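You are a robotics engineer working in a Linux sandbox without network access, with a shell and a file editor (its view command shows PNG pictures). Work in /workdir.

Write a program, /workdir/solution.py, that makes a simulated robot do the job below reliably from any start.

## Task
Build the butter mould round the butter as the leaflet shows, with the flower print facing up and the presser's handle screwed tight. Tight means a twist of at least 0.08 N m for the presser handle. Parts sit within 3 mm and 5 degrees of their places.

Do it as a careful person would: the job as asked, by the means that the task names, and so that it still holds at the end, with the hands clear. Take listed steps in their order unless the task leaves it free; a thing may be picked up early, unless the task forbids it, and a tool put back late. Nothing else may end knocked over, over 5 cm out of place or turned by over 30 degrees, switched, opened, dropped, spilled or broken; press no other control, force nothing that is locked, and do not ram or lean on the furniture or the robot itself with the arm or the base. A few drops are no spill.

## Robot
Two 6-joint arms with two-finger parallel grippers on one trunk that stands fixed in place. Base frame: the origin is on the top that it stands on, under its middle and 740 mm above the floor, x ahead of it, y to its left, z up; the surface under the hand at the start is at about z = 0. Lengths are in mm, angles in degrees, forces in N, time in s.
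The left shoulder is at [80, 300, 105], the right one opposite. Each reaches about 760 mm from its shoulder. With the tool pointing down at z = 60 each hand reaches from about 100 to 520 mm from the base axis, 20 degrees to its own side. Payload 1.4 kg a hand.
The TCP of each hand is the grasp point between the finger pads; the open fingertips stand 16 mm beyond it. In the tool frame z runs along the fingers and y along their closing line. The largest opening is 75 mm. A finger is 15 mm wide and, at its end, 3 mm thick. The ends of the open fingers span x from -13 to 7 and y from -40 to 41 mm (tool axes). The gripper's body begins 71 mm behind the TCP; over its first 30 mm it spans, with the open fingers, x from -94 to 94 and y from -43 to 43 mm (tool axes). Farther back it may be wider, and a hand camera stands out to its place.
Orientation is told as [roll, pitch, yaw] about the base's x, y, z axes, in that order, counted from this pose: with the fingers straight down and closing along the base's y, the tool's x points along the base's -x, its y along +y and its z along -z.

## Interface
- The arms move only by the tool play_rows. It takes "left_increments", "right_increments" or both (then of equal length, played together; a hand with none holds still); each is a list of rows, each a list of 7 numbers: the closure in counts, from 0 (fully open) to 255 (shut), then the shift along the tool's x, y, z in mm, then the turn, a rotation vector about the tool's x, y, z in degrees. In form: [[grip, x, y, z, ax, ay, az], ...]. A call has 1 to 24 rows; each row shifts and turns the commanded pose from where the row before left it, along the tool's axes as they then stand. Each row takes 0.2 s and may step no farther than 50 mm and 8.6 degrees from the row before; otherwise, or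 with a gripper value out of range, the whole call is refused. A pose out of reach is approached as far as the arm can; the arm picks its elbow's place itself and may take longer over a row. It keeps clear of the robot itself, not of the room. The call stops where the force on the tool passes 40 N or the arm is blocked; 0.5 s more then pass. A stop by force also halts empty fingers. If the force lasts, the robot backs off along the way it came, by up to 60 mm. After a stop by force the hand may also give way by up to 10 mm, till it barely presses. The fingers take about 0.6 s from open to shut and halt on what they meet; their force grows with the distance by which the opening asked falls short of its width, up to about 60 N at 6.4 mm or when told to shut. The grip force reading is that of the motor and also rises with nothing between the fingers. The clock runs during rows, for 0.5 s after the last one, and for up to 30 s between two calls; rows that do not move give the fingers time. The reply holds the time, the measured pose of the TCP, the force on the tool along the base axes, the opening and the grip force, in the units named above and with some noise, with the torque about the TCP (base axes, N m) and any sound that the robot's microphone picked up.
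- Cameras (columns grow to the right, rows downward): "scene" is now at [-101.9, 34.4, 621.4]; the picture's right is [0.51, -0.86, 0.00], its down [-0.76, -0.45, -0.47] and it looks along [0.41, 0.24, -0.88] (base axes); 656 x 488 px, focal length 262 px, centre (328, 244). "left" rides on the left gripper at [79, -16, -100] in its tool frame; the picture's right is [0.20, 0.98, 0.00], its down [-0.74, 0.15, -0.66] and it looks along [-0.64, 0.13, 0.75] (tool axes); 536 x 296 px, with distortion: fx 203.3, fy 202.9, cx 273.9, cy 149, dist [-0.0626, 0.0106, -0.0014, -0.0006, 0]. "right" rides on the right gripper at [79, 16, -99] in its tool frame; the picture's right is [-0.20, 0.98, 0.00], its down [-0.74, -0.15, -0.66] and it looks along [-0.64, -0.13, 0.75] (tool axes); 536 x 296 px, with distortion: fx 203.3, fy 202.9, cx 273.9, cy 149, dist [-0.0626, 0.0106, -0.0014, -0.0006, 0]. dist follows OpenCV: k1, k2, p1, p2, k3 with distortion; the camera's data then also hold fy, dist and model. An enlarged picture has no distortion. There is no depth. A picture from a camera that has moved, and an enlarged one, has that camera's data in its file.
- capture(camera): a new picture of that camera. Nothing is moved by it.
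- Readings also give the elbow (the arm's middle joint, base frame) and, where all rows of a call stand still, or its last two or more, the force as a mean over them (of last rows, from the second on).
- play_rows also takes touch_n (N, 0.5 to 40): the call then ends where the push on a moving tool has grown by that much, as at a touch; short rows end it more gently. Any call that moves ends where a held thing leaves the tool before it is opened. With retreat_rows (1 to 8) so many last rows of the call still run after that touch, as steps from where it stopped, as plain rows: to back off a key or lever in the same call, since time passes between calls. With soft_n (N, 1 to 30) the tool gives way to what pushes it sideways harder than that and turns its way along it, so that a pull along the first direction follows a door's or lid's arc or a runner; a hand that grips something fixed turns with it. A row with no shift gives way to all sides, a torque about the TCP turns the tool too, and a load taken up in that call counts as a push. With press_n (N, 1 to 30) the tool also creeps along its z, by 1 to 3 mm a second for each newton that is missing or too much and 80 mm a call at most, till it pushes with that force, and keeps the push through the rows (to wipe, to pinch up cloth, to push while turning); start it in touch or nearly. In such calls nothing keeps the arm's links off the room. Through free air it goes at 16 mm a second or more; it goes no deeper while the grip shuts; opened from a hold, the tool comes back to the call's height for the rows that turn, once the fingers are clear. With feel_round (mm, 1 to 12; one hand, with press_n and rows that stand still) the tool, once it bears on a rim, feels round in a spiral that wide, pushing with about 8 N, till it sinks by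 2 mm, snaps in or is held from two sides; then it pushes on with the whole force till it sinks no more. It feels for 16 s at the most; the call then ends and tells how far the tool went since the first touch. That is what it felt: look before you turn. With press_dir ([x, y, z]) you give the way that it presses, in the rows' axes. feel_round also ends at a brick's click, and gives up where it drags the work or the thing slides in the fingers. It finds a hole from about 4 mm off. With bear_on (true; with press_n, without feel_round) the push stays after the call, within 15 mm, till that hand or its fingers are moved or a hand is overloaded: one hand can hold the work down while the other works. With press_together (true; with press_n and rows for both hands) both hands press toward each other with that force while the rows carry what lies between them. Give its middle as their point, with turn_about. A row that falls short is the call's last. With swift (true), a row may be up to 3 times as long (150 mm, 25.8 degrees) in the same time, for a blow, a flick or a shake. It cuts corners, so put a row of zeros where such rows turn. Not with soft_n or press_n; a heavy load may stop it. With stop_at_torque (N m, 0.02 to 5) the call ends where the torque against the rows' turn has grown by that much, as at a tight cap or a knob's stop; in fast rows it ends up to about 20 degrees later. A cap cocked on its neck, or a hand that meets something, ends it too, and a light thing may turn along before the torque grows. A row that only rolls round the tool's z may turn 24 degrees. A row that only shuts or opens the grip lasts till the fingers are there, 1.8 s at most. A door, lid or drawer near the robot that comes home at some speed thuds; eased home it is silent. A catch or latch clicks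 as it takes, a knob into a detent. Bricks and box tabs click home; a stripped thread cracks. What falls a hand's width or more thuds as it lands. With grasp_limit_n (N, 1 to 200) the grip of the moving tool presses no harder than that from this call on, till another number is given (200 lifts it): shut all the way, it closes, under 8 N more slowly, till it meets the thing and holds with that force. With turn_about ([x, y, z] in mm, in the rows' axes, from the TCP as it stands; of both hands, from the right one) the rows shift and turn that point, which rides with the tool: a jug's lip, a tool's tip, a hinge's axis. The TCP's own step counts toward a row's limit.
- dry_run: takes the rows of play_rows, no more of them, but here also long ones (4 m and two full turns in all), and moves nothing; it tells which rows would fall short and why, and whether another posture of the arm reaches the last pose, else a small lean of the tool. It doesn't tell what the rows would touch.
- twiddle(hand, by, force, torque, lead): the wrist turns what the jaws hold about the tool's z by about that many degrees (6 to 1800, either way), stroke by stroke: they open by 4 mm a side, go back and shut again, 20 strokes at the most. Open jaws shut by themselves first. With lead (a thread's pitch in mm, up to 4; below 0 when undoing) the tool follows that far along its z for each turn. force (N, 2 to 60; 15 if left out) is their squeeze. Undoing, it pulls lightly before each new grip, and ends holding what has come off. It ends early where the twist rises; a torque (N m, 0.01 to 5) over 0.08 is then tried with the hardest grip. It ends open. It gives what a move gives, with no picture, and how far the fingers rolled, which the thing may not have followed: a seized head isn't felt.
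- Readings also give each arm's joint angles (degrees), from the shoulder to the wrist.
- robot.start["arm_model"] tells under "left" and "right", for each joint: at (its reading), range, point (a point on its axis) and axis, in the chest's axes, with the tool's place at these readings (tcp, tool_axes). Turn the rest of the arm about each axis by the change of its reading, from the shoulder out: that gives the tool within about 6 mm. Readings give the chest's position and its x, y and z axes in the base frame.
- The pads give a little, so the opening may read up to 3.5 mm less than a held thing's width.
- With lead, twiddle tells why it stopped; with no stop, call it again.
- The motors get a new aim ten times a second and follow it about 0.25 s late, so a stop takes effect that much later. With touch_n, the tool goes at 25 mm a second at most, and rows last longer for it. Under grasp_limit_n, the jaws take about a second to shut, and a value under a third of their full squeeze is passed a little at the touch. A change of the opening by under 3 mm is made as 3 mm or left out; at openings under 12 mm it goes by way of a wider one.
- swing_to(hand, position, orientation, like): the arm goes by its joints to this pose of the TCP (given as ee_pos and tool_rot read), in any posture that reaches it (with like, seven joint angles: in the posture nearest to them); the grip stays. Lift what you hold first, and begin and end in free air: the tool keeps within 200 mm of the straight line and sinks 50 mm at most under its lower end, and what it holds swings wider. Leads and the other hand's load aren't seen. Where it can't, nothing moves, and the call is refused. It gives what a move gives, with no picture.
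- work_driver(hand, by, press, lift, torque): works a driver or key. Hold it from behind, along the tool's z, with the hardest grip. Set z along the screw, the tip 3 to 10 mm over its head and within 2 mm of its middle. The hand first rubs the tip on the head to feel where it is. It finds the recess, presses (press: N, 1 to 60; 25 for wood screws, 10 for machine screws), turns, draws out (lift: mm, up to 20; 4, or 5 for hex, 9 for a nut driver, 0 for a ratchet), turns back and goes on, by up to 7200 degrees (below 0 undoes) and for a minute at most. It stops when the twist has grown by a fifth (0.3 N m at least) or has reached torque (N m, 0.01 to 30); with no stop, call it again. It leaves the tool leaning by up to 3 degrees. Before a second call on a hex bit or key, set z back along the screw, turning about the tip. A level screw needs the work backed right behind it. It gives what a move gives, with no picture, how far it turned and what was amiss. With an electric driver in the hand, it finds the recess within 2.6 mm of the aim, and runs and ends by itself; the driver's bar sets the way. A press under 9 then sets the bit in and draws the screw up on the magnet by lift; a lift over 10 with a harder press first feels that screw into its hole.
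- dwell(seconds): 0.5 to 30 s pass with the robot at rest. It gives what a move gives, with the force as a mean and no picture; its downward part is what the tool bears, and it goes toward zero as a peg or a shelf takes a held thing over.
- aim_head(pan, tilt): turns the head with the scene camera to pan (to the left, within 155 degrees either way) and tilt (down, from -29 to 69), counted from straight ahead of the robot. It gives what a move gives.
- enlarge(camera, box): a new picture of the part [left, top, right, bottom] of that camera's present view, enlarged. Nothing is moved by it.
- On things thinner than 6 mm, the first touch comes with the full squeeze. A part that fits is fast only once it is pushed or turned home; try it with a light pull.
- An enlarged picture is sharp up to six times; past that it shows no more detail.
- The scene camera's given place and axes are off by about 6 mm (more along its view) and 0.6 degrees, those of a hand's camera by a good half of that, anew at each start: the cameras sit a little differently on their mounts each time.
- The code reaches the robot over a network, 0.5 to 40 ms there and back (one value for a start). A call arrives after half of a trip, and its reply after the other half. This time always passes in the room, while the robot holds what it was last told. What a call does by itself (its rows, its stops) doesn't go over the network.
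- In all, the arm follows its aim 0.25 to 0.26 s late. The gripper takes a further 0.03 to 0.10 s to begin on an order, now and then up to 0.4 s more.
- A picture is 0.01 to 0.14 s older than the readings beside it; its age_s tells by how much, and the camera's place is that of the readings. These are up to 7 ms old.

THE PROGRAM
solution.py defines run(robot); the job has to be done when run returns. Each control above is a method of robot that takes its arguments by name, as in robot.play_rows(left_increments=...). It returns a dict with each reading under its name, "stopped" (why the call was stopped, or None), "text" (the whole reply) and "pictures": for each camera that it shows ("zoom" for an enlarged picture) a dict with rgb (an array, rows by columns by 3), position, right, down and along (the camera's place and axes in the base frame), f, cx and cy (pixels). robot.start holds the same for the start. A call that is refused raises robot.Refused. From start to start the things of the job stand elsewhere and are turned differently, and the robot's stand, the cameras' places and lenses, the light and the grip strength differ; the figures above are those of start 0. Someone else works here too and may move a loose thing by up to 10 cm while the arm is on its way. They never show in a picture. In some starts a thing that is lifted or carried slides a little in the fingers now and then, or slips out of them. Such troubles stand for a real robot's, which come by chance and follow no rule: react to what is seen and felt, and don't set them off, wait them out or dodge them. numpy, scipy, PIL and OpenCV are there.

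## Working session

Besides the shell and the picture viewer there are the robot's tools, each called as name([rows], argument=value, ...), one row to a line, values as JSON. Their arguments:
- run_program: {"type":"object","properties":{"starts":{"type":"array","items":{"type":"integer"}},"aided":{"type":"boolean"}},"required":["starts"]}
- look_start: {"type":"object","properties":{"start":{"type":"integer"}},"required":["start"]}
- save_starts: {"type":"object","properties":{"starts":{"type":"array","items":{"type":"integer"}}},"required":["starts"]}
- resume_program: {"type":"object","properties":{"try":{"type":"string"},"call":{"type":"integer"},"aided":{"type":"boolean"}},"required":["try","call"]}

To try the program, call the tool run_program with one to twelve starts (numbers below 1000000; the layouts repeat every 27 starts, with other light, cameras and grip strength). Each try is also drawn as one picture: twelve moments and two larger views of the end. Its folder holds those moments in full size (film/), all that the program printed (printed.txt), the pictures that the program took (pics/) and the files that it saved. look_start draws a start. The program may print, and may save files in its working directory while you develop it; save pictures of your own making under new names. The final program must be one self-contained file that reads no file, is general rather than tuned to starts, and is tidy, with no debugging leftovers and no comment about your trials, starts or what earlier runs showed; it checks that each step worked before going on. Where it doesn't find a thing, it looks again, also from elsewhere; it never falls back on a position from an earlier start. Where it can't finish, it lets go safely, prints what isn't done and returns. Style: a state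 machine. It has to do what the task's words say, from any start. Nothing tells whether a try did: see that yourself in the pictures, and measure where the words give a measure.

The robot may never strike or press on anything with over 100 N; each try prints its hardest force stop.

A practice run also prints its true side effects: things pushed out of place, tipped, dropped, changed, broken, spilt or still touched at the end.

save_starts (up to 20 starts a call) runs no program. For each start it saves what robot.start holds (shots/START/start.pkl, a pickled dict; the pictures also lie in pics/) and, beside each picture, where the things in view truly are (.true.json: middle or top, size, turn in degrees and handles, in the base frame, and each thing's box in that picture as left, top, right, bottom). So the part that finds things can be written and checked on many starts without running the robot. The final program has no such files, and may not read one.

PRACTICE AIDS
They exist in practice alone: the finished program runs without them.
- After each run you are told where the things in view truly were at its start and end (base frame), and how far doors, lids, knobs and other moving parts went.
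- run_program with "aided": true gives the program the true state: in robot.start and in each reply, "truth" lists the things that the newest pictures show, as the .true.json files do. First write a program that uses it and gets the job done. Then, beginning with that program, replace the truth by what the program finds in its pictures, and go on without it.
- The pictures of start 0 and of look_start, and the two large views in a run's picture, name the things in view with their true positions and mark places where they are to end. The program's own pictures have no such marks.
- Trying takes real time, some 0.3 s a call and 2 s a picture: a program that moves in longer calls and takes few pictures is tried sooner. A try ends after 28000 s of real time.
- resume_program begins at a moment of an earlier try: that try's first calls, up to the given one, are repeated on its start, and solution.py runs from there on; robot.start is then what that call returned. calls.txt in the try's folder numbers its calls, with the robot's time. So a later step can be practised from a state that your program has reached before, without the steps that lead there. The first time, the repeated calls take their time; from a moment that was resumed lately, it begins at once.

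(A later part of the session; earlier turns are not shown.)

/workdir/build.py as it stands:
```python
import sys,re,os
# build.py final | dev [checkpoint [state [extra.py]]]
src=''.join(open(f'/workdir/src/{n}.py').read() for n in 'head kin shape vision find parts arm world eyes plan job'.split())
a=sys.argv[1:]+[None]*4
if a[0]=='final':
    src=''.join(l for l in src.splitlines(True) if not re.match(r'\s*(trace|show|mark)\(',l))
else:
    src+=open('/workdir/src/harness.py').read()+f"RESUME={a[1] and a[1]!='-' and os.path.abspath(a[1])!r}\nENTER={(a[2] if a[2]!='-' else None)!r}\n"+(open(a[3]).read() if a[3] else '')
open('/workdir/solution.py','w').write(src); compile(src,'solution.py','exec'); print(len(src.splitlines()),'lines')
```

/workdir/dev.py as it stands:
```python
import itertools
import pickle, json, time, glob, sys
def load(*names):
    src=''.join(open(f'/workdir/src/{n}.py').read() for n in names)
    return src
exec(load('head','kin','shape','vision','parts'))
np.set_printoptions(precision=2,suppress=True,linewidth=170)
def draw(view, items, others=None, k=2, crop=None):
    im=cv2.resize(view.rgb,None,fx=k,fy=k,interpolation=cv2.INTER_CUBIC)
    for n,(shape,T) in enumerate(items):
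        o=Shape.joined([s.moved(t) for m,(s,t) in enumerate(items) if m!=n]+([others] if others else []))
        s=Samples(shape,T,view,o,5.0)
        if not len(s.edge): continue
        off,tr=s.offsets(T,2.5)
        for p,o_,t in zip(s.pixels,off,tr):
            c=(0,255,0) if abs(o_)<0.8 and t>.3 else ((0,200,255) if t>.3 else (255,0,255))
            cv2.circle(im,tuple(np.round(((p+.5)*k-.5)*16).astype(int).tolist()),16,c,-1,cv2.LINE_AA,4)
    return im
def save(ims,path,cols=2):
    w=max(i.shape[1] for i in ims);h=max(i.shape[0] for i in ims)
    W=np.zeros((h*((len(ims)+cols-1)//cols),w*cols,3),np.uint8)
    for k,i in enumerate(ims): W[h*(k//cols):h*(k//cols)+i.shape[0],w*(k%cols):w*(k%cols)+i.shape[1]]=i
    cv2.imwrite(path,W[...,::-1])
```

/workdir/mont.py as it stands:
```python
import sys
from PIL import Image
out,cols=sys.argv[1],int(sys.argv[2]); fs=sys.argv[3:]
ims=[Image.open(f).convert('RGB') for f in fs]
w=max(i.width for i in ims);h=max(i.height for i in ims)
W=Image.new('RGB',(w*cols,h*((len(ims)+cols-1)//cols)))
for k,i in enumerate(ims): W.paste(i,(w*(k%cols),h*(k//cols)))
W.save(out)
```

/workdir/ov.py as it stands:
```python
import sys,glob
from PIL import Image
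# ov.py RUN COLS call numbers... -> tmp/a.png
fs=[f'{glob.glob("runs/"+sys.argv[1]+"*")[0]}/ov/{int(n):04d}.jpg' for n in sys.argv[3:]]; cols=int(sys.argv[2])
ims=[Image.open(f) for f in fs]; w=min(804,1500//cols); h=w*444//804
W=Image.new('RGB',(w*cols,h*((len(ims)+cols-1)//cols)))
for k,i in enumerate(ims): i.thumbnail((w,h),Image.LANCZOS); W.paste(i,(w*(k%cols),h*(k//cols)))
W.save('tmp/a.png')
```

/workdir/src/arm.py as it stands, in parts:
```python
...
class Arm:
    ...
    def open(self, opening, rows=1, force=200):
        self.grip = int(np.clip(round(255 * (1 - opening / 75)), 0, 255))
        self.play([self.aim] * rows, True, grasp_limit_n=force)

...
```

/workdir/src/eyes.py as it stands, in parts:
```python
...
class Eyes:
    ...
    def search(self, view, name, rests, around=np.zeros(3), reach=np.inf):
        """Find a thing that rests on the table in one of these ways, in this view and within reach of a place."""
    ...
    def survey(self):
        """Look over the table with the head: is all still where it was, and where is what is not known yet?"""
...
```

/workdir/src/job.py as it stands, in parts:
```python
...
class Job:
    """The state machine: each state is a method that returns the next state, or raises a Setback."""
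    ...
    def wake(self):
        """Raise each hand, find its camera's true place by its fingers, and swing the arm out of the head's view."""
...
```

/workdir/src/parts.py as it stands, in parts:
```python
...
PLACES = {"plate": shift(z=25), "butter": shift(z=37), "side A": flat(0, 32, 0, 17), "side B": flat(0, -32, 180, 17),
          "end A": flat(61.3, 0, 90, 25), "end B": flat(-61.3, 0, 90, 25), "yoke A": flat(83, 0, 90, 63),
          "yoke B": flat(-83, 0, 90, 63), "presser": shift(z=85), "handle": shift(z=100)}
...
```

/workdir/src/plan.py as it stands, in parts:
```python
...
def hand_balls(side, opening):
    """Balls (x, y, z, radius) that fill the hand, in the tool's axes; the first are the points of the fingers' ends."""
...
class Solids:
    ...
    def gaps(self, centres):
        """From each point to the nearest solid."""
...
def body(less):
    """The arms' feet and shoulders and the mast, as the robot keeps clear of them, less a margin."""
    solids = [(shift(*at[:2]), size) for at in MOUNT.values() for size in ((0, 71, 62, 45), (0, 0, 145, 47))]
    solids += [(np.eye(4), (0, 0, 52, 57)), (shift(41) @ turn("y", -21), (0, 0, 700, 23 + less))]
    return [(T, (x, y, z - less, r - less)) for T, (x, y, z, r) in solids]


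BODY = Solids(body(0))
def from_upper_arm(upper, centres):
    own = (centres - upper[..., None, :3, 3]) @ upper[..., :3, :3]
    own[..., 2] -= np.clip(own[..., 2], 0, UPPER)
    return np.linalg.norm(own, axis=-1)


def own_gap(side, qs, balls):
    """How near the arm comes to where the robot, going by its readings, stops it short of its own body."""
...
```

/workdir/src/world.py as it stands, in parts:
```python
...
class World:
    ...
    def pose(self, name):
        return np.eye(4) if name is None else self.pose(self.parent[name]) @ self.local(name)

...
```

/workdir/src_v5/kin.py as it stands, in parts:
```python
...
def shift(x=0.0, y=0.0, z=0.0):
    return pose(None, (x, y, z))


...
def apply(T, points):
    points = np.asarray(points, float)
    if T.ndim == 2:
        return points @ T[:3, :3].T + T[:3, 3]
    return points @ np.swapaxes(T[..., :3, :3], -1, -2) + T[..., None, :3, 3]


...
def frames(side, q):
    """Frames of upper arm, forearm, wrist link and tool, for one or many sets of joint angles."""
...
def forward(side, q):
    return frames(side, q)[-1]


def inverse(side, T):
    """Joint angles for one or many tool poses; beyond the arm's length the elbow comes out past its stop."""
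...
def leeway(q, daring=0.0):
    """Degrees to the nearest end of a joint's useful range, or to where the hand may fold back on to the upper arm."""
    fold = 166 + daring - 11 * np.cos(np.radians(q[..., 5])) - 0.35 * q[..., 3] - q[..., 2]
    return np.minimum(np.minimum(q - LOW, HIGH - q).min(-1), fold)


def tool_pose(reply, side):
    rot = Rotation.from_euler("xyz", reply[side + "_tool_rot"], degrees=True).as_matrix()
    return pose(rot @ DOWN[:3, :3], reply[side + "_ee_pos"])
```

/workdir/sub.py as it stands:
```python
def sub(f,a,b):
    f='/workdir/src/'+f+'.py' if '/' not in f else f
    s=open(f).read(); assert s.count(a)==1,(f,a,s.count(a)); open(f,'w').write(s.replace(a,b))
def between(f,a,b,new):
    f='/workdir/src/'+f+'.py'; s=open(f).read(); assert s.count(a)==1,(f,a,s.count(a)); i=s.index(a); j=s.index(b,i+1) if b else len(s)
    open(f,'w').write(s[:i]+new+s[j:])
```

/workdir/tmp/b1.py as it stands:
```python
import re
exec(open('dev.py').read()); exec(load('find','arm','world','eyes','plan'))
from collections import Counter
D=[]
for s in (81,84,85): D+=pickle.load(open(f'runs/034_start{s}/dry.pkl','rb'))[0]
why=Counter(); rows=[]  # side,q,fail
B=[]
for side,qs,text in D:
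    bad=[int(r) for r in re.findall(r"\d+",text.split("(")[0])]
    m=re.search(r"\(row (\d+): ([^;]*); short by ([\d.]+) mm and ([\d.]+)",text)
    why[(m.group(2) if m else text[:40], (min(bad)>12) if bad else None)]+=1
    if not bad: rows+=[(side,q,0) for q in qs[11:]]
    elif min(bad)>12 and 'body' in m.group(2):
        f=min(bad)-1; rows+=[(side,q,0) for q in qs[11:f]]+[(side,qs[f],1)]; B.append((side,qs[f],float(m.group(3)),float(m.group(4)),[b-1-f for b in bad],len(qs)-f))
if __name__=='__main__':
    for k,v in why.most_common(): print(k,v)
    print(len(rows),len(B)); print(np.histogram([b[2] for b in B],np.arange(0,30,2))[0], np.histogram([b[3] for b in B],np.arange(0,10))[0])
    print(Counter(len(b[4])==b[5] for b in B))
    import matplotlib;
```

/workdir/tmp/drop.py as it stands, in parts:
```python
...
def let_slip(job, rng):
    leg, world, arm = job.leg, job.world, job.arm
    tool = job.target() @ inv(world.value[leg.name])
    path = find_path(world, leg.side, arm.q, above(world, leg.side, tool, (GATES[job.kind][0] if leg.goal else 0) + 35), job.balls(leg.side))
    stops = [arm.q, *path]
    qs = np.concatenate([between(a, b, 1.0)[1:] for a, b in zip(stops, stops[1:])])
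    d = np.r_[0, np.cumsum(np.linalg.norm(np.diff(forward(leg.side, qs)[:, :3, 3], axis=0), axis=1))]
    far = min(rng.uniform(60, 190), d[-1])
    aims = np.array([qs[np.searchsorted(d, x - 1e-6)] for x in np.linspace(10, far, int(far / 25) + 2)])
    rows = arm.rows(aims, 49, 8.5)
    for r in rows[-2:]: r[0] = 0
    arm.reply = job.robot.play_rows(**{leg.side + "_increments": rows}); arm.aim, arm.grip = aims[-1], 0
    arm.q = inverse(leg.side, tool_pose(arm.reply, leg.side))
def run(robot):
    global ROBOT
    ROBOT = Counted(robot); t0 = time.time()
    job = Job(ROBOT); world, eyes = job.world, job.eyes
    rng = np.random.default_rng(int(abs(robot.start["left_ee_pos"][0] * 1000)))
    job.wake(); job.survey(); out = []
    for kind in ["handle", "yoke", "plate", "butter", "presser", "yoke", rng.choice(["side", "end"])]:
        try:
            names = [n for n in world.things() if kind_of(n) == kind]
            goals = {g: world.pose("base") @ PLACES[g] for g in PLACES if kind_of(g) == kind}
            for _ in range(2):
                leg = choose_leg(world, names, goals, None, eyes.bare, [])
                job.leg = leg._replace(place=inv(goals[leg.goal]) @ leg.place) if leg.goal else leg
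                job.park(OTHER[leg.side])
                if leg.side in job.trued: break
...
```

run_program(starts=[108,111,112,116,123,101,104,107], aided=true)

```text
start 108: the program ran to its end; ended at 264 s after 190 calls; force stops 0; side effects: none; picture: runs/035_start108/film.png
truly, at the start (base frame, mm): butter mould base middle [431.0, 371.0, 18.0], turned -9.0 degrees; flower print plate middle [83.0, 105.0, 6.0], turned -102.0 degrees; chilled butter block middle [480.0, 195.0, 24.0], turned -103.0 degrees; grooved side board middle [220.0, 466.0, 46.0], turned -122.0 degrees; end board middle [118.0, 475.0, 42.0], turned -32.0 degrees; clamping yoke middle [367.0, 770.0, 21.0], turned 70.0 degrees; grooved side board middle [181.0, 490.0, 46.0], turned -122.0 degrees; end board middle [167.0, 554.0, 42.0], turned -32.0 degrees; clamping yoke middle [242.0, 655.0, 21.0], turned -59.0 degrees; presser plate middle [168.0, -52.0, 15.0], turned 24.0 degrees; presser handle middle [343.0, -37.0, 17.0], turned -58.0 degrees; milk setting bowl middle [538.0, -160.0, 42.0], turned -94.0 degrees; butter saucer middle [311.0, 88.0, 6.0], turned -94.0 degrees; leaflet middle [682.0, 300.0, 133.0], turned -94.0 degrees; board rack middle [181.0, 490.0, 11.0], turned -122.0 degrees
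truly, at the end (base frame, mm): butter mould base middle [431.0, 371.0, 18.0], turned -9.0 degrees; flower print plate middle [83.0, 105.0, 6.0], turned -102.0 degrees; chilled butter block middle [459.0, 255.0, 40.0], turned -52.0 degrees; grooved side board middle [268.0, 433.0, 22.0], turned -121.0 degrees; end board middle [118.0, 475.0, 42.0], turned -32.0 degrees; clamping yoke middle [367.0, 770.0, 21.0], turned 70.0 degrees; grooved side board middle [181.0, 490.0, 46.0], turned -122.0 degrees; end board middle [167.0, 554.0, 42.0], turned -32.0 degrees; clamping yoke middle [239.0, 655.0, 21.0], turned -70.0 degrees; presser plate middle [168.0, -47.0, 15.0], turned 26.0 degrees; presser handle middle [423.0, -98.0, 16.0], turned -25.0 degrees; board rack middle [181.0, 490.0, 11.0], turned -122.0 degrees; butter saucer middle [311.0, 88.0, 6.0], turned -94.0 degrees; leaflet middle [682.0, 300.0, 133.0], turned -94.0 degrees

start 111: the program ran to its end; ended at 317 s after 203 calls; force stops 0; side effects: none; picture: runs/035_start111/film.png
truly, at the start (base frame, mm): butter mould base middle [398.0, -45.0, 18.0], turned -11.0 degrees; flower print plate middle [119.0, -172.0, 6.0], turned 173.0 degrees; chilled butter block middle [194.0, 60.0, 24.0], turned 63.0 degrees; grooved side board middle [461.0, 156.0, 46.0], turned -114.0 degrees; end board middle [358.0, 150.0, 42.0], turned -24.0 degrees; clamping yoke middle [418.0, 333.0, 21.0], turned -71.0 degrees; grooved side board middle [419.0, 175.0, 46.0], turned -114.0 degrees; end board middle [396.0, 236.0, 42.0], turned -24.0 degrees; presser plate middle [160.0, -415.0, 15.0], turned 62.0 degrees; presser handle middle [348.0, -429.0, 17.0], turned -117.0 degrees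; butter saucer middle [333.0, -264.0, 6.0], turned -91.0 degrees; board rack middle [419.0, 175.0, 11.0], turned -114.0 degrees; cream crock middle [606.0, 449.0, 97.0], turned -91.0 degrees; milk setting bowl middle [573.0, -500.0, 42.0], turned -91.0 degrees; leaflet middle [655.0, -58.0, 133.0], turned -92.0 degrees
truly, at the end (base frame, mm): butter mould base middle [398.0, -45.0, 18.0], turned -11.0 degrees; flower print plate middle [191.0, -152.0, 6.0], turned 172.0 degrees; chilled butter block middle [187.0, 46.0, 24.0], turned 63.0 degrees; grooved side board middle [461.0, 156.0, 46.0], turned -114.0 degrees; end board middle [358.0, 150.0, 42.0], turned -24.0 degrees; clamping yoke middle [391.0, 344.0, 7.0], turned 80.0 degrees; grooved side board middle [418.0, 171.0, 46.0], turned -114.0 degrees; end board middle [396.0, 236.0, 42.0], turned -24.0 degrees; clamping yoke middle [204.0, 438.0, 21.0], turned 104.0 degrees; presser plate middle [161.0, -418.0, 15.0], turned 66.0 degrees; presser handle middle [263.0, -384.0, 16.0], turned -114.0 degrees; board rack middle [419.0, 175.0, 11.0], turned -114.0 degrees; leaflet middle [655.0, -58.0, 133.0], turned -92.0 degrees; cream crock middle [606.0, 449.0, 97.0], turned -91.0 degrees

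start 112: the program ran to its end; ended at 309 s after 195 calls; force stops 0; side effects: none; picture: runs/035_start112/film.png
truly, at the start (base frame, mm): butter mould base middle [300.0, -52.0, 18.0], turned -79.0 degrees; flower print plate middle [125.0, -114.0, 6.0], turned 102.0 degrees; chilled butter block middle [483.0, -107.0, 24.0], turned -139.0 degrees; grooved side board middle [380.0, 219.0, 46.0], turned -74.0 degrees; end board middle [304.0, 149.0, 42.0], turned 16.0 degrees; clamping yoke middle [14.0, 159.0, 21.0], turned 45.0 degrees; grooved side board middle [336.0, 206.0, 46.0], turned -74.0 degrees; end board middle [279.0, 239.0, 42.0], turned 16.0 degrees; clamping yoke middle [306.0, 400.0, 21.0], turned -82.0 degrees; presser plate middle [450.0, -443.0, 15.0], turned 136.0 degrees; presser handle middle [253.0, -307.0, 17.0], turned -124.0 degrees; butter saucer middle [398.0, -287.0, 6.0], turned -81.0 degrees; board rack middle [336.0, 206.0, 11.0], turned -74.0 degrees; cream crock middle [539.0, 464.0, 97.0], turned -81.0 degrees; milk setting bowl middle [675.0, -476.0, 42.0], turned -81.0 degrees; leaflet middle [682.0, 81.0, 133.0], turned -82.0 degrees
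truly, at the end (base frame, mm): butter mould base middle [300.0, -52.0, 18.0], turned -79.0 degrees; flower print plate middle [208.0, -92.0, 6.0], turned 101.0 degrees; chilled butter block middle [460.0, -104.0, 24.0], turned -136.0 degrees; grooved side board middle [380.0, 219.0, 46.0], turned -74.0 degrees; end board middle [304.0, 148.0, 42.0], turned 13.0 degrees; clamping yoke middle [14.0, 159.0, 21.0], turned 45.0 degrees; grooved side board middle [336.0, 206.0, 46.0], turned -74.0 degrees; end board middle [279.0, 239.0, 42.0], turned 16.0 degrees; clamping yoke middle [330.0, 437.0, 7.0], turned 116.0 degrees; presser plate middle [455.0, -446.0, 15.0], turned 137.0 degrees; presser handle middle [284.0, -456.0, 26.0], turned -169.0 degrees

start 116: the program ran to its end; ended at 310 s after 198 calls; force stops 0; side effects: none; picture: runs/035_start116/film.png
truly, at the start (base frame, mm): butter mould base middle [492.0, 172.0, 18.0], turned -175.0 degrees; flower print plate middle [267.0, 42.0, 6.0], turned -102.0 degrees; chilled butter block middle [192.0, 86.0, 24.0], turned 63.0 degrees; grooved side board middle [461.0, 492.0, 46.0], turned -105.0 degrees; end board middle [360.0, 470.0, 42.0], turned -15.0 degrees; clamping yoke middle [148.0, 438.0, 21.0], turned -141.0 degrees; grooved side board middle [417.0, 504.0, 46.0], turned -105.0 degrees; end board middle [385.0, 561.0, 42.0], turned -15.0 degrees; clamping yoke middle [558.0, 560.0, 21.0], turned 168.0 degrees; presser plate middle [100.0, -71.0, 15.0], turned -11.0 degrees; presser handle middle [265.0, -203.0, 17.0], turned 8.0 degrees; milk setting bowl middle [550.0, -294.0, 42.0], turned -102.0 degrees; board rack middle [417.0, 504.0, 11.0], turned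 -105.0 degrees; butter saucer middle [359.0, -18.0, 6.0], turned -102.0 degrees
truly, at the end (base frame, mm): butter mould base middle [492.0, 172.0, 18.0], turned -175.0 degrees; flower print plate middle [337.0, 48.0, 18.0], turned -80.0 degrees; chilled butter block middle [244.0, 70.0, 24.0], turned 95.0 degrees; grooved side board middle [467.0, 490.0, 46.0], turned -105.0 degrees; end board middle [360.0, 470.0, 42.0], turned -15.0 degrees; clamping yoke middle [146.0, 439.0, 21.0], turned -135.0 degrees; grooved side board middle [436.0, 492.0, 46.0], turned -105.0 degrees; end board middle [385.0, 561.0, 42.0], turned -15.0 degrees; clamping yoke middle [558.0, 560.0, 21.0], turned 168.0 degrees; presser plate middle [98.0, -71.0, 15.0], turned -9.0 degrees; presser handle middle [197.0, -51.0, 17.0], turned -134.0 degrees; board rack middle [417.0, 504.0, 11.0], turned -105.0 degrees

start 123: the program ran to its end; ended at 292 s after 193 calls; force stops 0; side effects: none; picture: runs/035_start123/film.png
truly, at the start (base frame, mm): butter mould base middle [263.0, -75.0, 18.0], turned -23.0 degrees; flower print plate middle [464.0, -65.0, 6.0], turned -87.0 degrees; chilled butter block middle [264.0, -321.0, 24.0], turned 86.0 degrees; grooved side board middle [337.0, 241.0, 46.0], turned -92.0 degrees; end board middle [243.0, 197.0, 42.0], turned -2.0 degrees; clamping yoke middle [99.0, 97.0, 21.0], turned -167.0 degrees; grooved side board middle [291.0, 243.0, 46.0], turned -92.0 degrees; end board middle [246.0, 291.0, 42.0], turned -2.0 degrees; clamping yoke middle [163.0, 221.0, 21.0], turned 27.0 degrees; presser plate middle [338.0, -465.0, 15.0], turned -76.0 degrees; presser handle middle [461.0, -455.0, 17.0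], turned -45.0 degrees; butter saucer middle [413.0, -287.0, 6.0], turned -79.0 degrees; board rack middle [291.0, 243.0, 11.0], turned -92.0 degrees; cream crock middle [528.0, 468.0, 97.0], turned -79.0 degrees; leaflet middle [615.0, 101.0, 133.0], turned -87.0 degrees; milk setting bowl middle [697.0, -467.0, 42.0], turned -79.0 degrees
truly, at the end (base frame, mm): butter mould base middle [263.0, -75.0, 18.0], turned -23.0 degrees; flower print plate middle [381.0, -69.0, 34.0], turned -128.0 degrees; chilled butter block middle [286.0, -241.0, 24.0], turned 112.0 degrees; grooved side board middle [337.0, 241.0, 46.0], turned -92.0 degrees; end board middle [243.0, 196.0, 42.0], turned -2.0 degrees; clamping yoke middle [83.0, 94.0, 7.0], turned 7.0 degrees; grooved side board middle [291.0, 243.0, 46.0], turned -92.0 degrees; end board middle [246.0, 291.0, 42.0], turned -2.0 degrees; clamping yoke middle [166.0, 224.0, 21.0], turned 34.0 degrees; presser plate middle [334.0, -465.0, 15.0], turned -76.0 degrees; presser handle middle [439.0, -517.0, 17.0], turned -155.0 degrees

start 101: the program ran to its end; ended at 307 s after 198 calls; force stops 0; side effects: none; picture: runs/035_start101/film.png
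truly, at the start (base frame, mm): butter mould base middle [423.0, -207.0, 18.0], turned 115.0 degrees; flower print plate middle [204.0, -281.0, 6.0], turned -64.0 degrees; chilled butter block middle [97.0, -459.0, 24.0], turned 80.0 degrees; grooved side board middle [240.0, 48.0, 46.0], turned -96.0 degrees; end board middle [144.0, 11.0, 42.0], turned -6.0 degrees; clamping yoke middle [372.0, 357.0, 21.0], turned 108.0 degrees; grooved side board middle [194.0, 53.0, 46.0], turned -96.0 degrees; end board middle [153.0, 104.0, 42.0], turned -6.0 degrees; clamping yoke middle [415.0, 89.0, 21.0], turned 91.0 degrees; presser plate middle [205.0, -572.0, 15.0], turned 161.0 degrees; presser handle middle [360.0, -616.0, 17.0], turned 158.0 degrees; butter saucer middle [332.0, -444.0, 6.0], turned -94.0 degrees; cream crock middle [633.0, 258.0, 97.0], turned -94.0 degrees; leaflet middle [661.0, -288.0, 133.0], turned -93.0 degrees; board rack middle [194.0, 53.0, 11.0], turned -96.0 degrees; milk setting bowl middle [562.0, -689.0, 42.0], turned -94.0 degrees
truly, at the end (base frame, mm): butter mould base middle [423.0, -207.0, 18.0], turned 115.0 degrees; flower print plate middle [218.0, -277.0, 6.0], turned -65.0 degrees; chilled butter block middle [200.0, -481.0, 24.0], turned 147.0 degrees; grooved side board middle [240.0, 48.0, 46.0], turned -96.0 degrees; end board middle [142.0, 3.0, 42.0], turned -6.0 degrees; clamping yoke middle [392.0, 253.0, 7.0], turned -66.0 degrees; grooved side board middle [194.0, 53.0, 46.0], turned -96.0 degrees; end board middle [153.0, 104.0, 42.0], turned -6.0 degrees; clamping yoke middle [401.0, 81.0, 21.0], turned 98.0 degrees; presser plate middle [204.0, -579.0, 15.0], turned 162.0 degrees; presser handle middle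 [284.0, -560.0, 17.0], turned -20.0 degrees

start 104: the program ran to its end; ended at 297 s after 197 calls; force stops 0; side effects: none; picture: runs/035_start104/film.png
truly, at the start (base frame, mm): butter mould base middle [398.0, 187.0, 18.0], turned -19.0 degrees; flower print plate middle [149.0, -6.0, 6.0], turned 99.0 degrees; chilled butter block middle [257.0, -64.0, 24.0], turned -101.0 degrees; grooved side board middle [453.0, 466.0, 46.0], turned -110.0 degrees; end board middle [350.0, 454.0, 42.0], turned -20.0 degrees; clamping yoke middle [524.0, 490.0, 21.0], turned 171.0 degrees; grooved side board middle [409.0, 482.0, 46.0], turned -110.0 degrees; end board middle [383.0, 543.0, 42.0], turned -20.0 degrees; clamping yoke middle [444.0, 745.0, 21.0], turned -63.0 degrees; presser plate middle [53.0, -125.0, 15.0], turned 51.0 degrees; presser handle middle [269.0, -235.0, 17.0], turned -39.0 degrees; milk setting bowl middle [534.0, -302.0, 42.0], turned -102.0 degrees; board rack middle [409.0, 482.0, 11.0], turned -110.0 degrees; butter saucer middle [342.0, -27.0, 6.0], turned -102.0 degrees
truly, at the end (base frame, mm): butter mould base middle [398.0, 187.0, 18.0], turned -19.0 degrees; flower print plate middle [153.0, -3.0, 6.0], turned 95.0 degrees; chilled butter block middle [255.0, -58.0, 24.0], turned -102.0 degrees; grooved side board middle [459.0, 464.0, 46.0], turned -110.0 degrees; end board middle [350.0, 454.0, 42.0], turned -20.0 degrees; clamping yoke middle [554.0, 481.0, 7.0], turned -9.0 degrees; grooved side board middle [429.0, 471.0, 46.0], turned -110.0 degrees; end board middle [383.0, 542.0, 42.0], turned -20.0 degrees; clamping yoke middle [443.0, 734.0, 21.0], turned -70.0 degrees; presser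 plate middle [55.0, -125.0, 15.0], turned 49.0 degrees; presser handle middle [231.0, -325.0, 16.0], turned -159.0 degrees; board rack middle [410.0, 482.0, 11.0], turned -110.0 degrees

start 107: the program ran to its end; ended at 259 s after 187 calls; force stops 0; side effects: none; picture: runs/035_start107/film.png
truly, at the start (base frame, mm): butter mould base middle [343.0, 276.0, 18.0], turned 114.0 degrees; flower print plate middle [114.0, -180.0, 6.0], turned -77.0 degrees; chilled butter block middle [333.0, 14.0, 28.0], turned -86.0 degrees; grooved side board middle [267.0, 531.0, 46.0], turned -84.0 degrees; end board middle [180.0, 475.0, 42.0], turned 6.0 degrees; clamping yoke middle [76.0, 612.0, 21.0], turned 113.0 degrees; grooved side board middle [221.0, 526.0, 46.0], turned -84.0 degrees; end board middle [170.0, 568.0, 42.0], turned 6.0 degrees; clamping yoke middle [83.0, 766.0, 21.0], turned -123.0 degrees; presser plate middle [149.0, 178.0, 15.0], turned -98.0 degrees; presser handle middle [183.0, -24.0, 17.0], turned 85.0 degrees; leaflet middle [590.0, 409.0, 133.0], turned -79.0 degrees; milk setting bowl middle [586.0, -168.0, 42.0], turned -83.0 degrees; butter saucer middle [333.0, 14.0, 6.0], turned -86.0 degrees; board rack middle [221.0, 526.0, 11.0], turned -84.0 degrees
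truly, at the end (base frame, mm): butter mould base middle [343.0, 276.0, 18.0], turned 114.0 degrees; flower print plate middle [146.0, -172.0, 6.0], turned -76.0 degrees; chilled butter block middle [328.0, 19.0, 28.0], turned -89.0 degrees; grooved side board middle [267.0, 531.0, 46.0], turned -84.0 degrees; end board middle [180.0, 475.0, 42.0], turned 6.0 degrees; clamping yoke middle [79.0, 610.0, 21.0], turned 121.0 degrees; grooved side board middle [221.0, 526.0, 46.0], turned -84.0 degrees; end board middle [171.0, 561.0, 42.0], turned 6.0 degrees; clamping yoke middle [85.0, 762.0, 21.0], turned -124.0 degrees; presser plate middle [148.0, 176.0, 15.0], turned -97.0 degrees; presser handle middle [276.0, -50.0, 21.0], turned 128.0 degrees
```

```bash
cd /workdir; for d in runs/035*; do echo "# $d"; grep 'SETBACK\|STOPPED' $d/log.txt | sed 's/  */ /g' | rev | cut -c1-170 | rev; grep DROP $d/log.txt | sed 's/.*DROP //; s/\[.* \([0-9]*\)\.[0-9 ]*\]/h\1/; s/(.*, \(-*[0-9]*\), -*[0-9]*, \([0-9]*\))/z\1 t\2/' | tr '\n' ';'; echo; done
```

```text
# runs/035_start101
handle h53 z17 t83;plate h52 z6 t0;butter h77 z24 t0;yoke 1 h71 z7 t90;
# runs/035_start104
handle h97 z16 t83;plate h79 z6 t0;butter h86 z24 t0;side 2 h166 z46 t43;
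# runs/035_start107
handle h55 z21 t106;plate h46 z6 t0;butter h91 z28 t0;
# runs/035_start108
handle h150 z16 t83;butter h96 z40 t18;side 1 h104 z22 t64;
# runs/035_start111
handle h53 z16 t84;plate h57 z6 t0;butter h93 z24 t0;side 2 h201 z46 t0;
# runs/035_start112
handle h62 z26 t0;plate h86 z6 t0;butter h97 z24 t0;
# runs/035_start116
handle h80 z17 t83;plate h68 z18 t0;butter h80 z24 t90;side 2 h127 z46 t43;
# runs/035_start123
handle h83 z17 t82;plate h87 z34 t0;butter h82 z24 t0;bash: rev: command not found
bash: rev: command not found
bash: rev: command not found
bash: rev: command not found
bash: rev: command not found
bash: rev: command not found
bash: rev: command not found
bash: rev: command not found
bash: rev: command not found
bash: rev: command not found
bash: rev: command not found
bash: rev: command not found
bash: rev: command not found
bash: rev: command not found
bash: rev: command not found
bash: rev: command not found
```

```bash
cd /workdir && grep -h 'SETBACK\|STOPPED' runs/035*/log.txt | sed 's/  */ /g' | awk '{print $3,$4, substr($0,length($0)-75)}' | sort | uniq -c | sort -rn | cut -c1-140
```

```text
     12 SETBACK yoke ]), [T[0, 3], PLACES[side][1, 3], 93]) ~~~~~~~~~~~^^^^^^ KeyError: 'side A' 
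      8 SETBACK presser ]), [T[0, 3], PLACES[side][1, 3], 93]) ~~~~~~~~~~~^^^^^^ KeyError: 'side A' 
      4 SETBACK end ]), [T[0, 3], PLACES[side][1, 3], 93]) ~~~~~~~~~~~^^^^^^ KeyError: 'side A' 
      3 STOPPED play_rows d): the held thing left the tool; the commanded pose is now the measured one
      2 SETBACK yoke s not under the hand") <run_path>.Setback: the yoke 2 is not under the hand 
      1 STOPPED reach obot's body; short by 3.0 mm and 1.0 degrees) right_ee_pos: [-414.0, -777.4,
      1 SETBACK yoke e {leg.name} has been moved") <run_path>.Setback: the yoke 1 has been moved 
      1 SETBACK plate he {self.side} arm fell short") <run_path>.Setback: the left arm fell short 
```

```bash
cd /workdir && grep -n -B9 'SETBACK plate' runs/035_start108/log.txt | sed 's/  */ /g' | cut -c1-190 | head -12; grep -B5 'SETBACK yoke.*under the hand' runs/035*/log.txt | sed 's/  */ /g; s/runs.035_//; s/.log.txt//' | cut -c1-110 | grep -v TRUTH
python3 - <<'E'
from sub import *
sub('tmp/drop.py','job.wake(); job.survey(); out = []','job.wake(); job.survey(); out = []; Job.seat = lambda s, g: world.pose("base") @ PLACES[g]')
sub('tmp/drop.py','["handle", "yoke", "plate", "butter", "presser", "yoke", rng.choice(["side", "end"])]','["yoke", "presser", "yoke", "end", "side" if rng.random() < .5 else "end"]')
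sub('tmp/drop.py','far = min(rng.uniform(60, 190), d[-1])','far = min(rng.uniform(90, 260), d[-1])')
E
python3 build.py dev - - tmp/drop.py
```

```text
79- 81 116 review side 2 0.94 94 0.02 [ 0.18 0.07 0.03 0.07 0.01 -0. ]
80- 82 118 travel left [-94.11 -11.8 120.46 67.38 1.94 9.56] 4
81- 85 129 note l presser 0.47 0.33 8 0.77 [-0.39 -1.3 1.66 -0.21 0.09 0. ] True
82- 85 129 note l plate 0.32 0.23 51 0.63 [ 0.95 -1.32 -0.14 -0.13 -0.07 0.01] False
83- 85 129 note l plate 0.82 0.57 51 0.45 [ 4.17 -7.62 0.32 -0.02 -0.06 -0.01] True
84- 85 129 travel left [-91.88 -9.33 131.69 53.56 2.15 11.77] 3
85- 87 131 note l plate 0.91 0.90 62 1.42 [ 0.42 -0.91 -0.28 0.05 -0.09 0.27] True
86- 88 131 note l plate 0.95 0.93 111 0.29 [ 0.02 -0.05 0.15 -0.06 -0.05 0.14] True
87- 89 132 STOPPED reach , approached as far as the arm can: row 2 (row 2: the arm would meet the robot's body; short by 3.0 mm and 1.0 degrees) right_ee_pos: [-414.0, -777.4,
88: 89 132 SETBACK plate ^^^^^^^^^^^^^^^^^^^^^^^^^^^^^^^^^^^^^^^^^^^^^^^^^^^^ File "solution.py", line 792, in follow self.play(self.leading(rows)) ~~~~~~~~~^^^^^^^^^^^^^^^^^^^^ File "soluti
start112- 152 238 travel right [ 98.25 44.16 41.16 69.63 13.71 -38.28] 3
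start112- 156 253 note r yoke 2 0.64 0.33 29 0.53 [-0.1 -1.68 0.39 -0.11 -0.02 -0.01] True
start112- 156 253 travel right [ 98.14 40.79 60.32 53.79 13.69 -38.41] 2
start112- 158 254 note r yoke 2 0.40 0.28 52 0.76 [ 0.06 -0.82 0.06 0.08 -0.02 0.04] False
start112- 159 254 note r yoke 2 0.33 0.14 77 1.06 [ 0.06 -0.97 0.05 0.1 -0.02 0.04] False
start112: 159 254 SETBACK yoke st recent call last): File "solution.py", line 2324, in run job.approach(); job
--
start116- 157 256 travel left [ 22.27 48.38 39.79 61.15 28.79 -50.45] 1
start116- 160 263 note l yoke 2 0.75 0.40 36 0.30 [-0.18 -1.2 0.57 -0.12 -0.04 -0.02] True
start116- 160 263 travel left [ 22.35 54.63 39.84 60.81 28.3 -50.61] 1
start116- 162 264 note l yoke 2 0.33 0.16 58 0.77 [ 0.37 -0.48 1.22 -0.04 -0.07 0.03] False
start116- 163 264 note l yoke 2 0.35 0.09 95 0.71 [ 0.29 -0.47 1.02 0.03 -0.06 -0.04] False
start116: 163 264 SETBACK yoke st recent call last): File "solution.py", line 2324, in run job.approach(); job
2349 lines
```

```bash
cd /workdir && python3 ov.py 035_start112 2 156 158 && cp tmp/a.png tmp/a1.png && python3 ov.py 035_start116 2 160 162 && python3 mont.py tmp/a.png 1 tmp/a1.png tmp/a.png; sed -n 89,90p runs/035_start108/calls.txt; cat > tmp/l2.py <<'E'
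__name__='x'; exec(open('/workdir/tmp/p1.py').read())
q=np.array([-91.88,-9.33,131.69,53.56,2.15,11.77]); T=forward('left',q); print(T[:3,3])
for h in (0,-10,-20): 
    qq=inverse('left',shift(z=h)@T); b=hand_balls('left',68); *links,tool=frames('left',qq); c=apply(tool,b[:,:3])
    g1=BODY.gaps(c)-.65*b[:,3]; g2=from_upper_arm(links[0],c)-48-.65*b[:,3]
    print(qq,own_gap('left',qq,b),g1.min(),b[g1.argmin()],c[g1.argmin()],g2.min(),leeway(qq))
E
python3 tmp/l2.py
```

```text
89 131.9 s play_rows
90 133.7 s play_rows
[ 68.95 109.24  42.75]
[-91.88  -9.33 131.69  53.56   2.15  11.77] 13.2068115234375 13.2068115234375 [-78. -46. -71.  21.] [  3.39  49.44 116.01] 18.526442595705745 4.795282386960565
[-91.88  -8.49 133.41  51.     2.15  11.77] 12.869882202148437 12.869882202148437 [-78. -46. -71.  21.] [  3.39  49.44 106.01] 16.615188952576347 3.9728942320664657
[-91.88  -7.53 135.06  48.39   2.15  11.77] 12.791093444824218 12.791093444824218 [-78. -46. -71.  21.] [ 3.39 49.44 96.01] 14.948334374970102 3.2386256232617257
```

View /workdir/tmp/a.png

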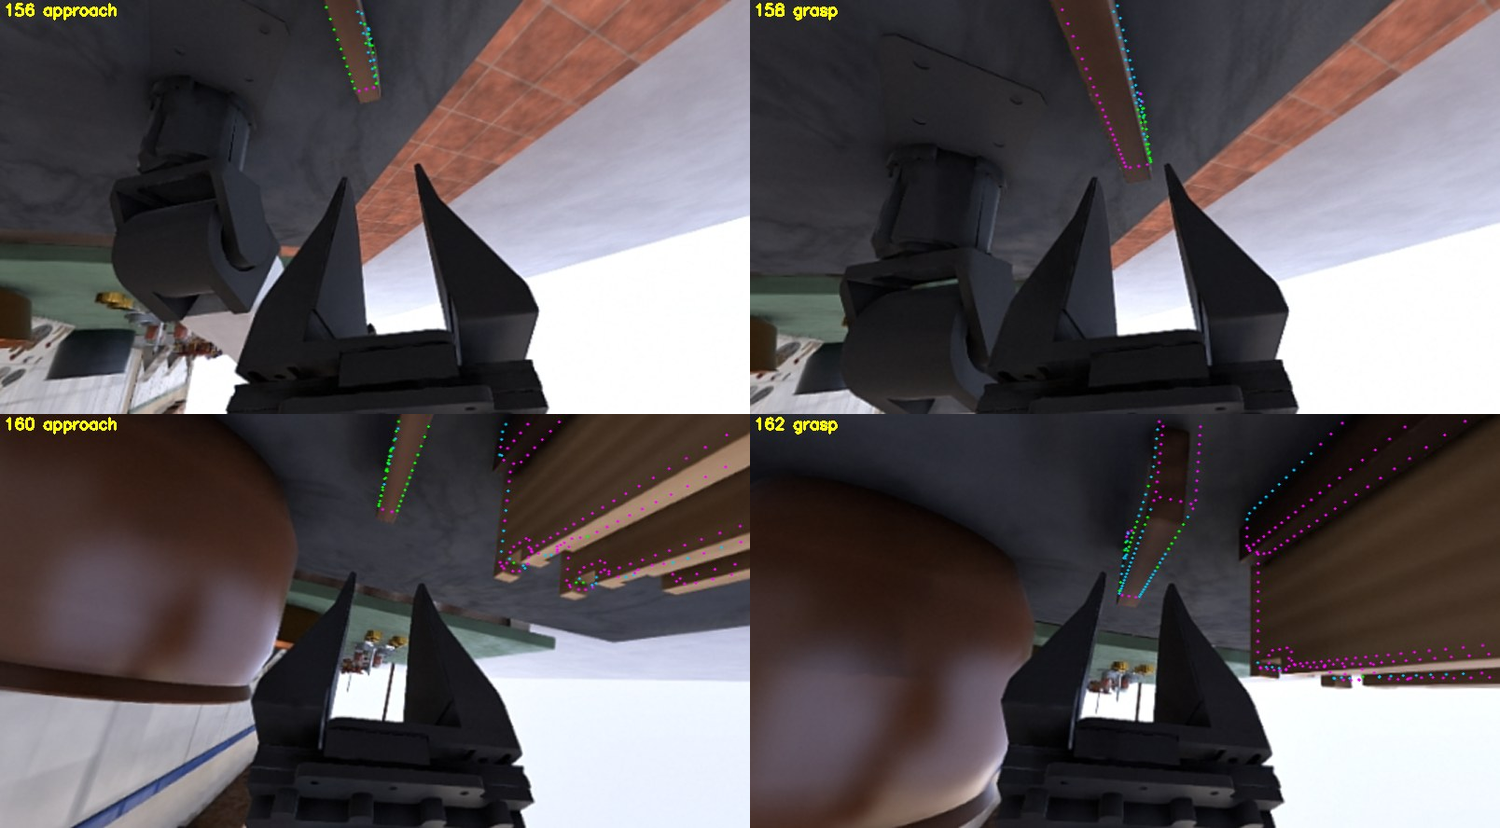

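```bash
cd /workdir && cat > tmp/pr.py <<'E'
def run(robot):
    import re
    r=robot.dwell(seconds=0.5); side="left"; T=tool_pose(r,side); print(inverse(side,T).round(1), T[:3,3].round(), r["left_opening"])
    for d in [(1,0,0),(-1,0,0),(0,1,0),(0,-1,0),(0,0,-1),(0,.5,-1),(0,-.5,-1),(.5,0,-1),(-.5,0,-1)]:
        row=[20,*(T[:3,:3].T@np.array(d)*2).tolist(),0,0,0]
        t=robot.dry_run(left_increments=[row]*20)["text"]; m=re.search(r"row (\d+)[^;]{0,60}",t)
        k=int(m.group(1)) if m else 20; q=inverse(side,shift(*np.array(d)*2*k)@T)
        print(d, m and m.group(0), own_gap(side,q,hand_balls(side,68)).round(1), leeway(q).round(1))
E
python3 build.py dev - - tmp/pr.py
```

```text
2296 lines
```

resume_program(try="035_start108", call=88)

```text
start 108: the program ran to its end; ended at 132 s after 10 calls; force stops 0; side effects: none; picture: runs/036_start108/film.png
truly, at the start (base frame, mm): butter mould base middle [431.0, 371.0, 18.0], turned -9.0 degrees; flower print plate middle [83.0, 105.0, 6.0], turned -102.0 degrees; chilled butter block middle [480.0, 195.0, 24.0], turned -103.0 degrees; grooved side board middle [220.0, 466.0, 46.0], turned -122.0 degrees; end board middle [118.0, 475.0, 42.0], turned -32.0 degrees; clamping yoke middle [367.0, 770.0, 21.0], turned 70.0 degrees; grooved side board middle [181.0, 490.0, 46.0], turned -122.0 degrees; end board middle [167.0, 554.0, 42.0], turned -32.0 degrees; clamping yoke middle [242.0, 655.0, 21.0], turned -59.0 degrees; presser plate middle [168.0, -52.0, 15.0], turned 24.0 degrees; presser handle middle [343.0, -37.0, 17.0], turned -58.0 degrees; milk setting bowl middle [538.0, -160.0, 42.0], turned -94.0 degrees; butter saucer middle [311.0, 88.0, 6.0], turned -94.0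 degrees; leaflet middle [682.0, 300.0, 133.0], turned -94.0 degrees; board rack middle [181.0, 490.0, 11.0], turned -122.0 degrees
truly, at the end (base frame, mm): butter mould base middle [431.0, 371.0, 18.0], turned -9.0 degrees; flower print plate middle [83.0, 105.0, 6.0], turned -102.0 degrees; chilled butter block middle [480.0, 195.0, 24.0], turned -103.0 degrees; grooved side board middle [220.0, 466.0, 46.0], turned -122.0 degrees; clamping yoke middle [367.0, 770.0, 21.0], turned 70.0 degrees; presser plate middle [168.0, -52.0, 15.0], turned 24.0 degrees; presser handle middle [423.0, -98.0, 16.0], turned -25.0 degrees; butter saucer middle [311.0, 88.0, 6.0], turned -94.0 degrees; board rack middle [181.0, 490.0, 11.0], turned -122.0 degrees
[-92.3  -8.  131.5  54.2   2.1  11.4] [ 67. 112.  40.] 68.0
(1, 0, 0) None 27.9 5.7
(-1, 0, 0) None -14.5 5.6
(0, 1, 0) None -15.8 -3.4
(0, -1, 0) None -25.9 13.3
(0, 0, -1) None 5.7 2.2
(0, 0.5, -1) None -7.1 -2.1
(0, -0.5, -1) None -10.9 6.5
(0.5, 0, -1) None 5.7 2.4
(-0.5, 0, -1) None -5.7 2.4
```

```bash
cd /workdir && grep -n "def reaches" -A16 runs/033_start82/solution.py | tail -11; ls tmp/b*.py; grep -n "dry_run" tmp/*.py | cut -c1-260 | head -5
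```

```text
765-            text = self.robot.dry_run(**{self.side + "_increments": rows})["text"]
766-        except self.robot.Refused:
767-            return True
768-        trace("  dry", len(path), len(rows), text[:200].replace("\n", " "))
769-        return all(int(row) < len(path) for row in re.findall(r"\d+", text.split("(")[0]))
770-
771-    def leading(self, path):
772-        """Aims that lie ahead of the path by each joint's sag and friction."""
773-        aims, anchor = [], self.q.copy()
774-        for q in path:
775-            moves = np.abs(q - anchor) > 0.15 * DRAG
tmp/b1.py
tmp/b2.py
tmp/b3.py
tmp/b4.py
tmp/b5.py
tmp/e1.py:19:        try: d=r.dry_run(right_increments=rows); out.append((pole,qs,d['text']))
tmp/pr.py:6:        t=robot.dry_run(left_increments=[row]*20)["text"]; m=re.search(r"row (\d+)[^;]{0,60}",t)
tmp/sol_015.py:726:            text = self.robot.dry_run(**{self.side + "_increments": rows})["text"]
tmp/x_body.py:23:        try: text = robot.dry_run(**{side + "_increments": arm.rows(allq)})["text"]
tmp/xp.py:20:                r=robot.dry_run(**{side+'_increments':rows([here,*mid,*ps])})
```

```bash
cd /workdir && sed -i 's/m=re.search(r"row (\\d+)\[^;\]{0,60}",t)/m=re.search(r"(\\d+)",t.split("(")[0])/; s/print(d, m and m.group(0),/print(d, k, t[t.find("("):][:45],/' tmp/pr.py && grep -c 'split' tmp/pr.py && python3 build.py dev - - tmp/pr.py
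```

```text
1
2296 lines
```

resume_program(try="035_start108", call=88)

```text
start 108: the program ran to its end; ended at 132 s after 10 calls; force stops 0; side effects: none; picture: runs/037_start108/film.png
truly, at the start (base frame, mm): butter mould base middle [431.0, 371.0, 18.0], turned -9.0 degrees; flower print plate middle [83.0, 105.0, 6.0], turned -102.0 degrees; chilled butter block middle [480.0, 195.0, 24.0], turned -103.0 degrees; grooved side board middle [220.0, 466.0, 46.0], turned -122.0 degrees; end board middle [118.0, 475.0, 42.0], turned -32.0 degrees; clamping yoke middle [367.0, 770.0, 21.0], turned 70.0 degrees; grooved side board middle [181.0, 490.0, 46.0], turned -122.0 degrees; end board middle [167.0, 554.0, 42.0], turned -32.0 degrees; clamping yoke middle [242.0, 655.0, 21.0], turned -59.0 degrees; presser plate middle [168.0, -52.0, 15.0], turned 24.0 degrees; presser handle middle [343.0, -37.0, 17.0], turned -58.0 degrees; milk setting bowl middle [538.0, -160.0, 42.0], turned -94.0 degrees; butter saucer middle [311.0, 88.0, 6.0], turned -94.0 degrees; leaflet middle [682.0, 300.0, 133.0], turned -94.0 degrees; board rack middle [181.0, 490.0, 11.0], turned -122.0 degrees
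truly, at the end (base frame, mm): butter mould base middle [431.0, 371.0, 18.0], turned -9.0 degrees; flower print plate middle [83.0, 105.0, 6.0], turned -102.0 degrees; chilled butter block middle [480.0, 195.0, 24.0], turned -103.0 degrees; grooved side board middle [220.0, 466.0, 46.0], turned -122.0 degrees; clamping yoke middle [367.0, 770.0, 21.0], turned 70.0 degrees; presser plate middle [168.0, -52.0, 15.0], turned 24.0 degrees; presser handle middle [423.0, -98.0, 16.0], turned -25.0 degrees; butter saucer middle [311.0, 88.0, 6.0], turned -94.0 degrees; board rack middle [181.0, 490.0, 11.0], turned -122.0 degrees
[-92.3  -8.  131.5  54.2   2.1  11.4] [ 67. 112.  40.] 68.0
(1, 0, 0) 20 h 27.9 5.8
(-1, 0, 0) 20 h -14.4 5.6
(0, 1, 0) 20 h -15.7 -3.4
(0, -1, 0) 20 h -25.9 13.3
(0, 0, -1) 20 h 5.8 2.2
(0, 0.5, -1) 20 h -7.1 -2.1
(0, -0.5, -1) 20 h -10.9 6.5
(0.5, 0, -1) 20 h 5.8 2.5
(-0.5, 0, -1) 20 h -5.5 2.4
```

```bash
cd /workdir && cat > tmp/pr.py <<'E'
def run(robot):
    import re
    r=robot.dwell(seconds=0.5); side="left"; T=tool_pose(r,side)
    for d in [(-1,0,0),(0,1,0),(0,-1,0),(0,0,-1),(0,.5,-1),(0,-.5,-1),(.5,0,-1),(-.5,0,-1)]:
        row=[20,*(T[:3,:3].T@np.array(d)*35).tolist(),0,0,0]
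        t=robot.dry_run(left_increments=[row])["text"]; m=re.search(r"short by ([\d.]+)",t)
        k=35-float(m.group(1))/np.linalg.norm(d) if m else 35; q=inverse(side,shift(*np.array(d)*k)@T)
        print(d, round(k), t[t.find("("):][8:45], own_gap(side,q,hand_balls(side,68)).round(1), leeway(q).round(1))
E
python3 build.py dev - - tmp/pr.py
```

```text
2296 lines
```

resume_program(try="035_start108", call=88)

```text
start 108: the program ran to its end; ended at 132 s after 9 calls; force stops 0; side effects: none; picture: runs/038_start108/film.png
truly, at the start (base frame, mm): butter mould base middle [431.0, 371.0, 18.0], turned -9.0 degrees; flower print plate middle [83.0, 105.0, 6.0], turned -102.0 degrees; chilled butter block middle [480.0, 195.0, 24.0], turned -103.0 degrees; grooved side board middle [220.0, 466.0, 46.0], turned -122.0 degrees; end board middle [118.0, 475.0, 42.0], turned -32.0 degrees; clamping yoke middle [367.0, 770.0, 21.0], turned 70.0 degrees; grooved side board middle [181.0, 490.0, 46.0], turned -122.0 degrees; end board middle [167.0, 554.0, 42.0], turned -32.0 degrees; clamping yoke middle [242.0, 655.0, 21.0], turned -59.0 degrees; presser plate middle [168.0, -52.0, 15.0], turned 24.0 degrees; presser handle middle [343.0, -37.0, 17.0], turned -58.0 degrees; milk setting bowl middle [538.0, -160.0, 42.0], turned -94.0 degrees; butter saucer middle [311.0, 88.0, 6.0], turned -94.0 degrees; leaflet middle [682.0, 300.0, 133.0], turned -94.0 degrees; board rack middle [181.0, 490.0, 11.0], turned -122.0 degrees
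truly, at the end (base frame, mm): butter mould base middle [431.0, 371.0, 18.0], turned -9.0 degrees; flower print plate middle [83.0, 105.0, 6.0], turned -102.0 degrees; chilled butter block middle [480.0, 195.0, 24.0], turned -103.0 degrees; grooved side board middle [220.0, 466.0, 46.0], turned -122.0 degrees; clamping yoke middle [367.0, 770.0, 21.0], turned 70.0 degrees; presser plate middle [168.0, -52.0, 15.0], turned 24.0 degrees; presser handle middle [423.0, -98.0, 16.0], turned -25.0 degrees; butter saucer middle [311.0, 88.0, 6.0], turned -94.0 degrees; board rack middle [181.0, 490.0, 11.0], turned -122.0 degrees
(-1, 0, 0) 28 the arm would meet the robot's body;  -0.9 5.2
(0, 1, 0) 23 the arm would meet the robot's body;  -1.7 0.1
(0, -1, 0) 0 the arm would meet the robot's body;  13.7 4.8
(0, 0, -1) 35  9.0 2.4
(0, 0.5, -1) 31 the arm would meet the robot's body;  -1.9 -0.7
(0, -0.5, -1) 1 the arm would meet the robot's body;  13.2 4.8
(0.5, 0, -1) 35  10.8 2.6
(-0.5, 0, -1) 9 the arm would meet the robot's body;  13.8 4.1
```

```bash
cd /workdir && cat tmp/b5.py | cut -c1-220; python3 tmp/b5.py 2>&1 | tail -12 | cut -c1-200; python3 - <<'E'
from sub import *
sub('plan','solids += [(np.eye(4), (0, 0, 52, 57)), (shift','solids += [(np.eye(4), (0, 0, 52, 57)), (np.eye(4), (0, 0, 125, 37)), (shift')
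E
python3 tmp/b5.py 2>&1 | head -3 | cut -c1-200
```

```text
exec(open('tmp/b1.py').read().split("if __name__")[0])
OPEN={'left':68,'right':30}
r=[own_gap(s,inverse(s,shift(z=sh)@forward(s,q)),hand_balls(s,OPEN[s])) for s,q,sh,*_ in B]; print(np.percentile(r,[0,1,5,25,50,75,90,95,99,100]).round())
for k in GRIPS: t=time.time(); g=righting_grips(k); print(k,len(g),sum(x.slack==10 for x in g),round(time.time()-t,2),end='; ')
[-19. -14. -12.  -3.  -1.   1.   5.   7.   9.  12.]
plate 740 0 0.09; butter 0 0 0.0; side 544 116 0.18; end 744 0 0.09; yoke 362 0 0.07; presser 740 0 0.09; handle 0 0 0.0; 
[-21. -18. -14.  -5.  -2.  -0.   3.   6.   9.  11.]
plate 740 0 0.09; butter 0 0 0.0; side 544 116 0.18; end 744 0 0.09; yoke 362 0 0.07; presser 740 0 0.09; handle 0 0 0.0; 
```

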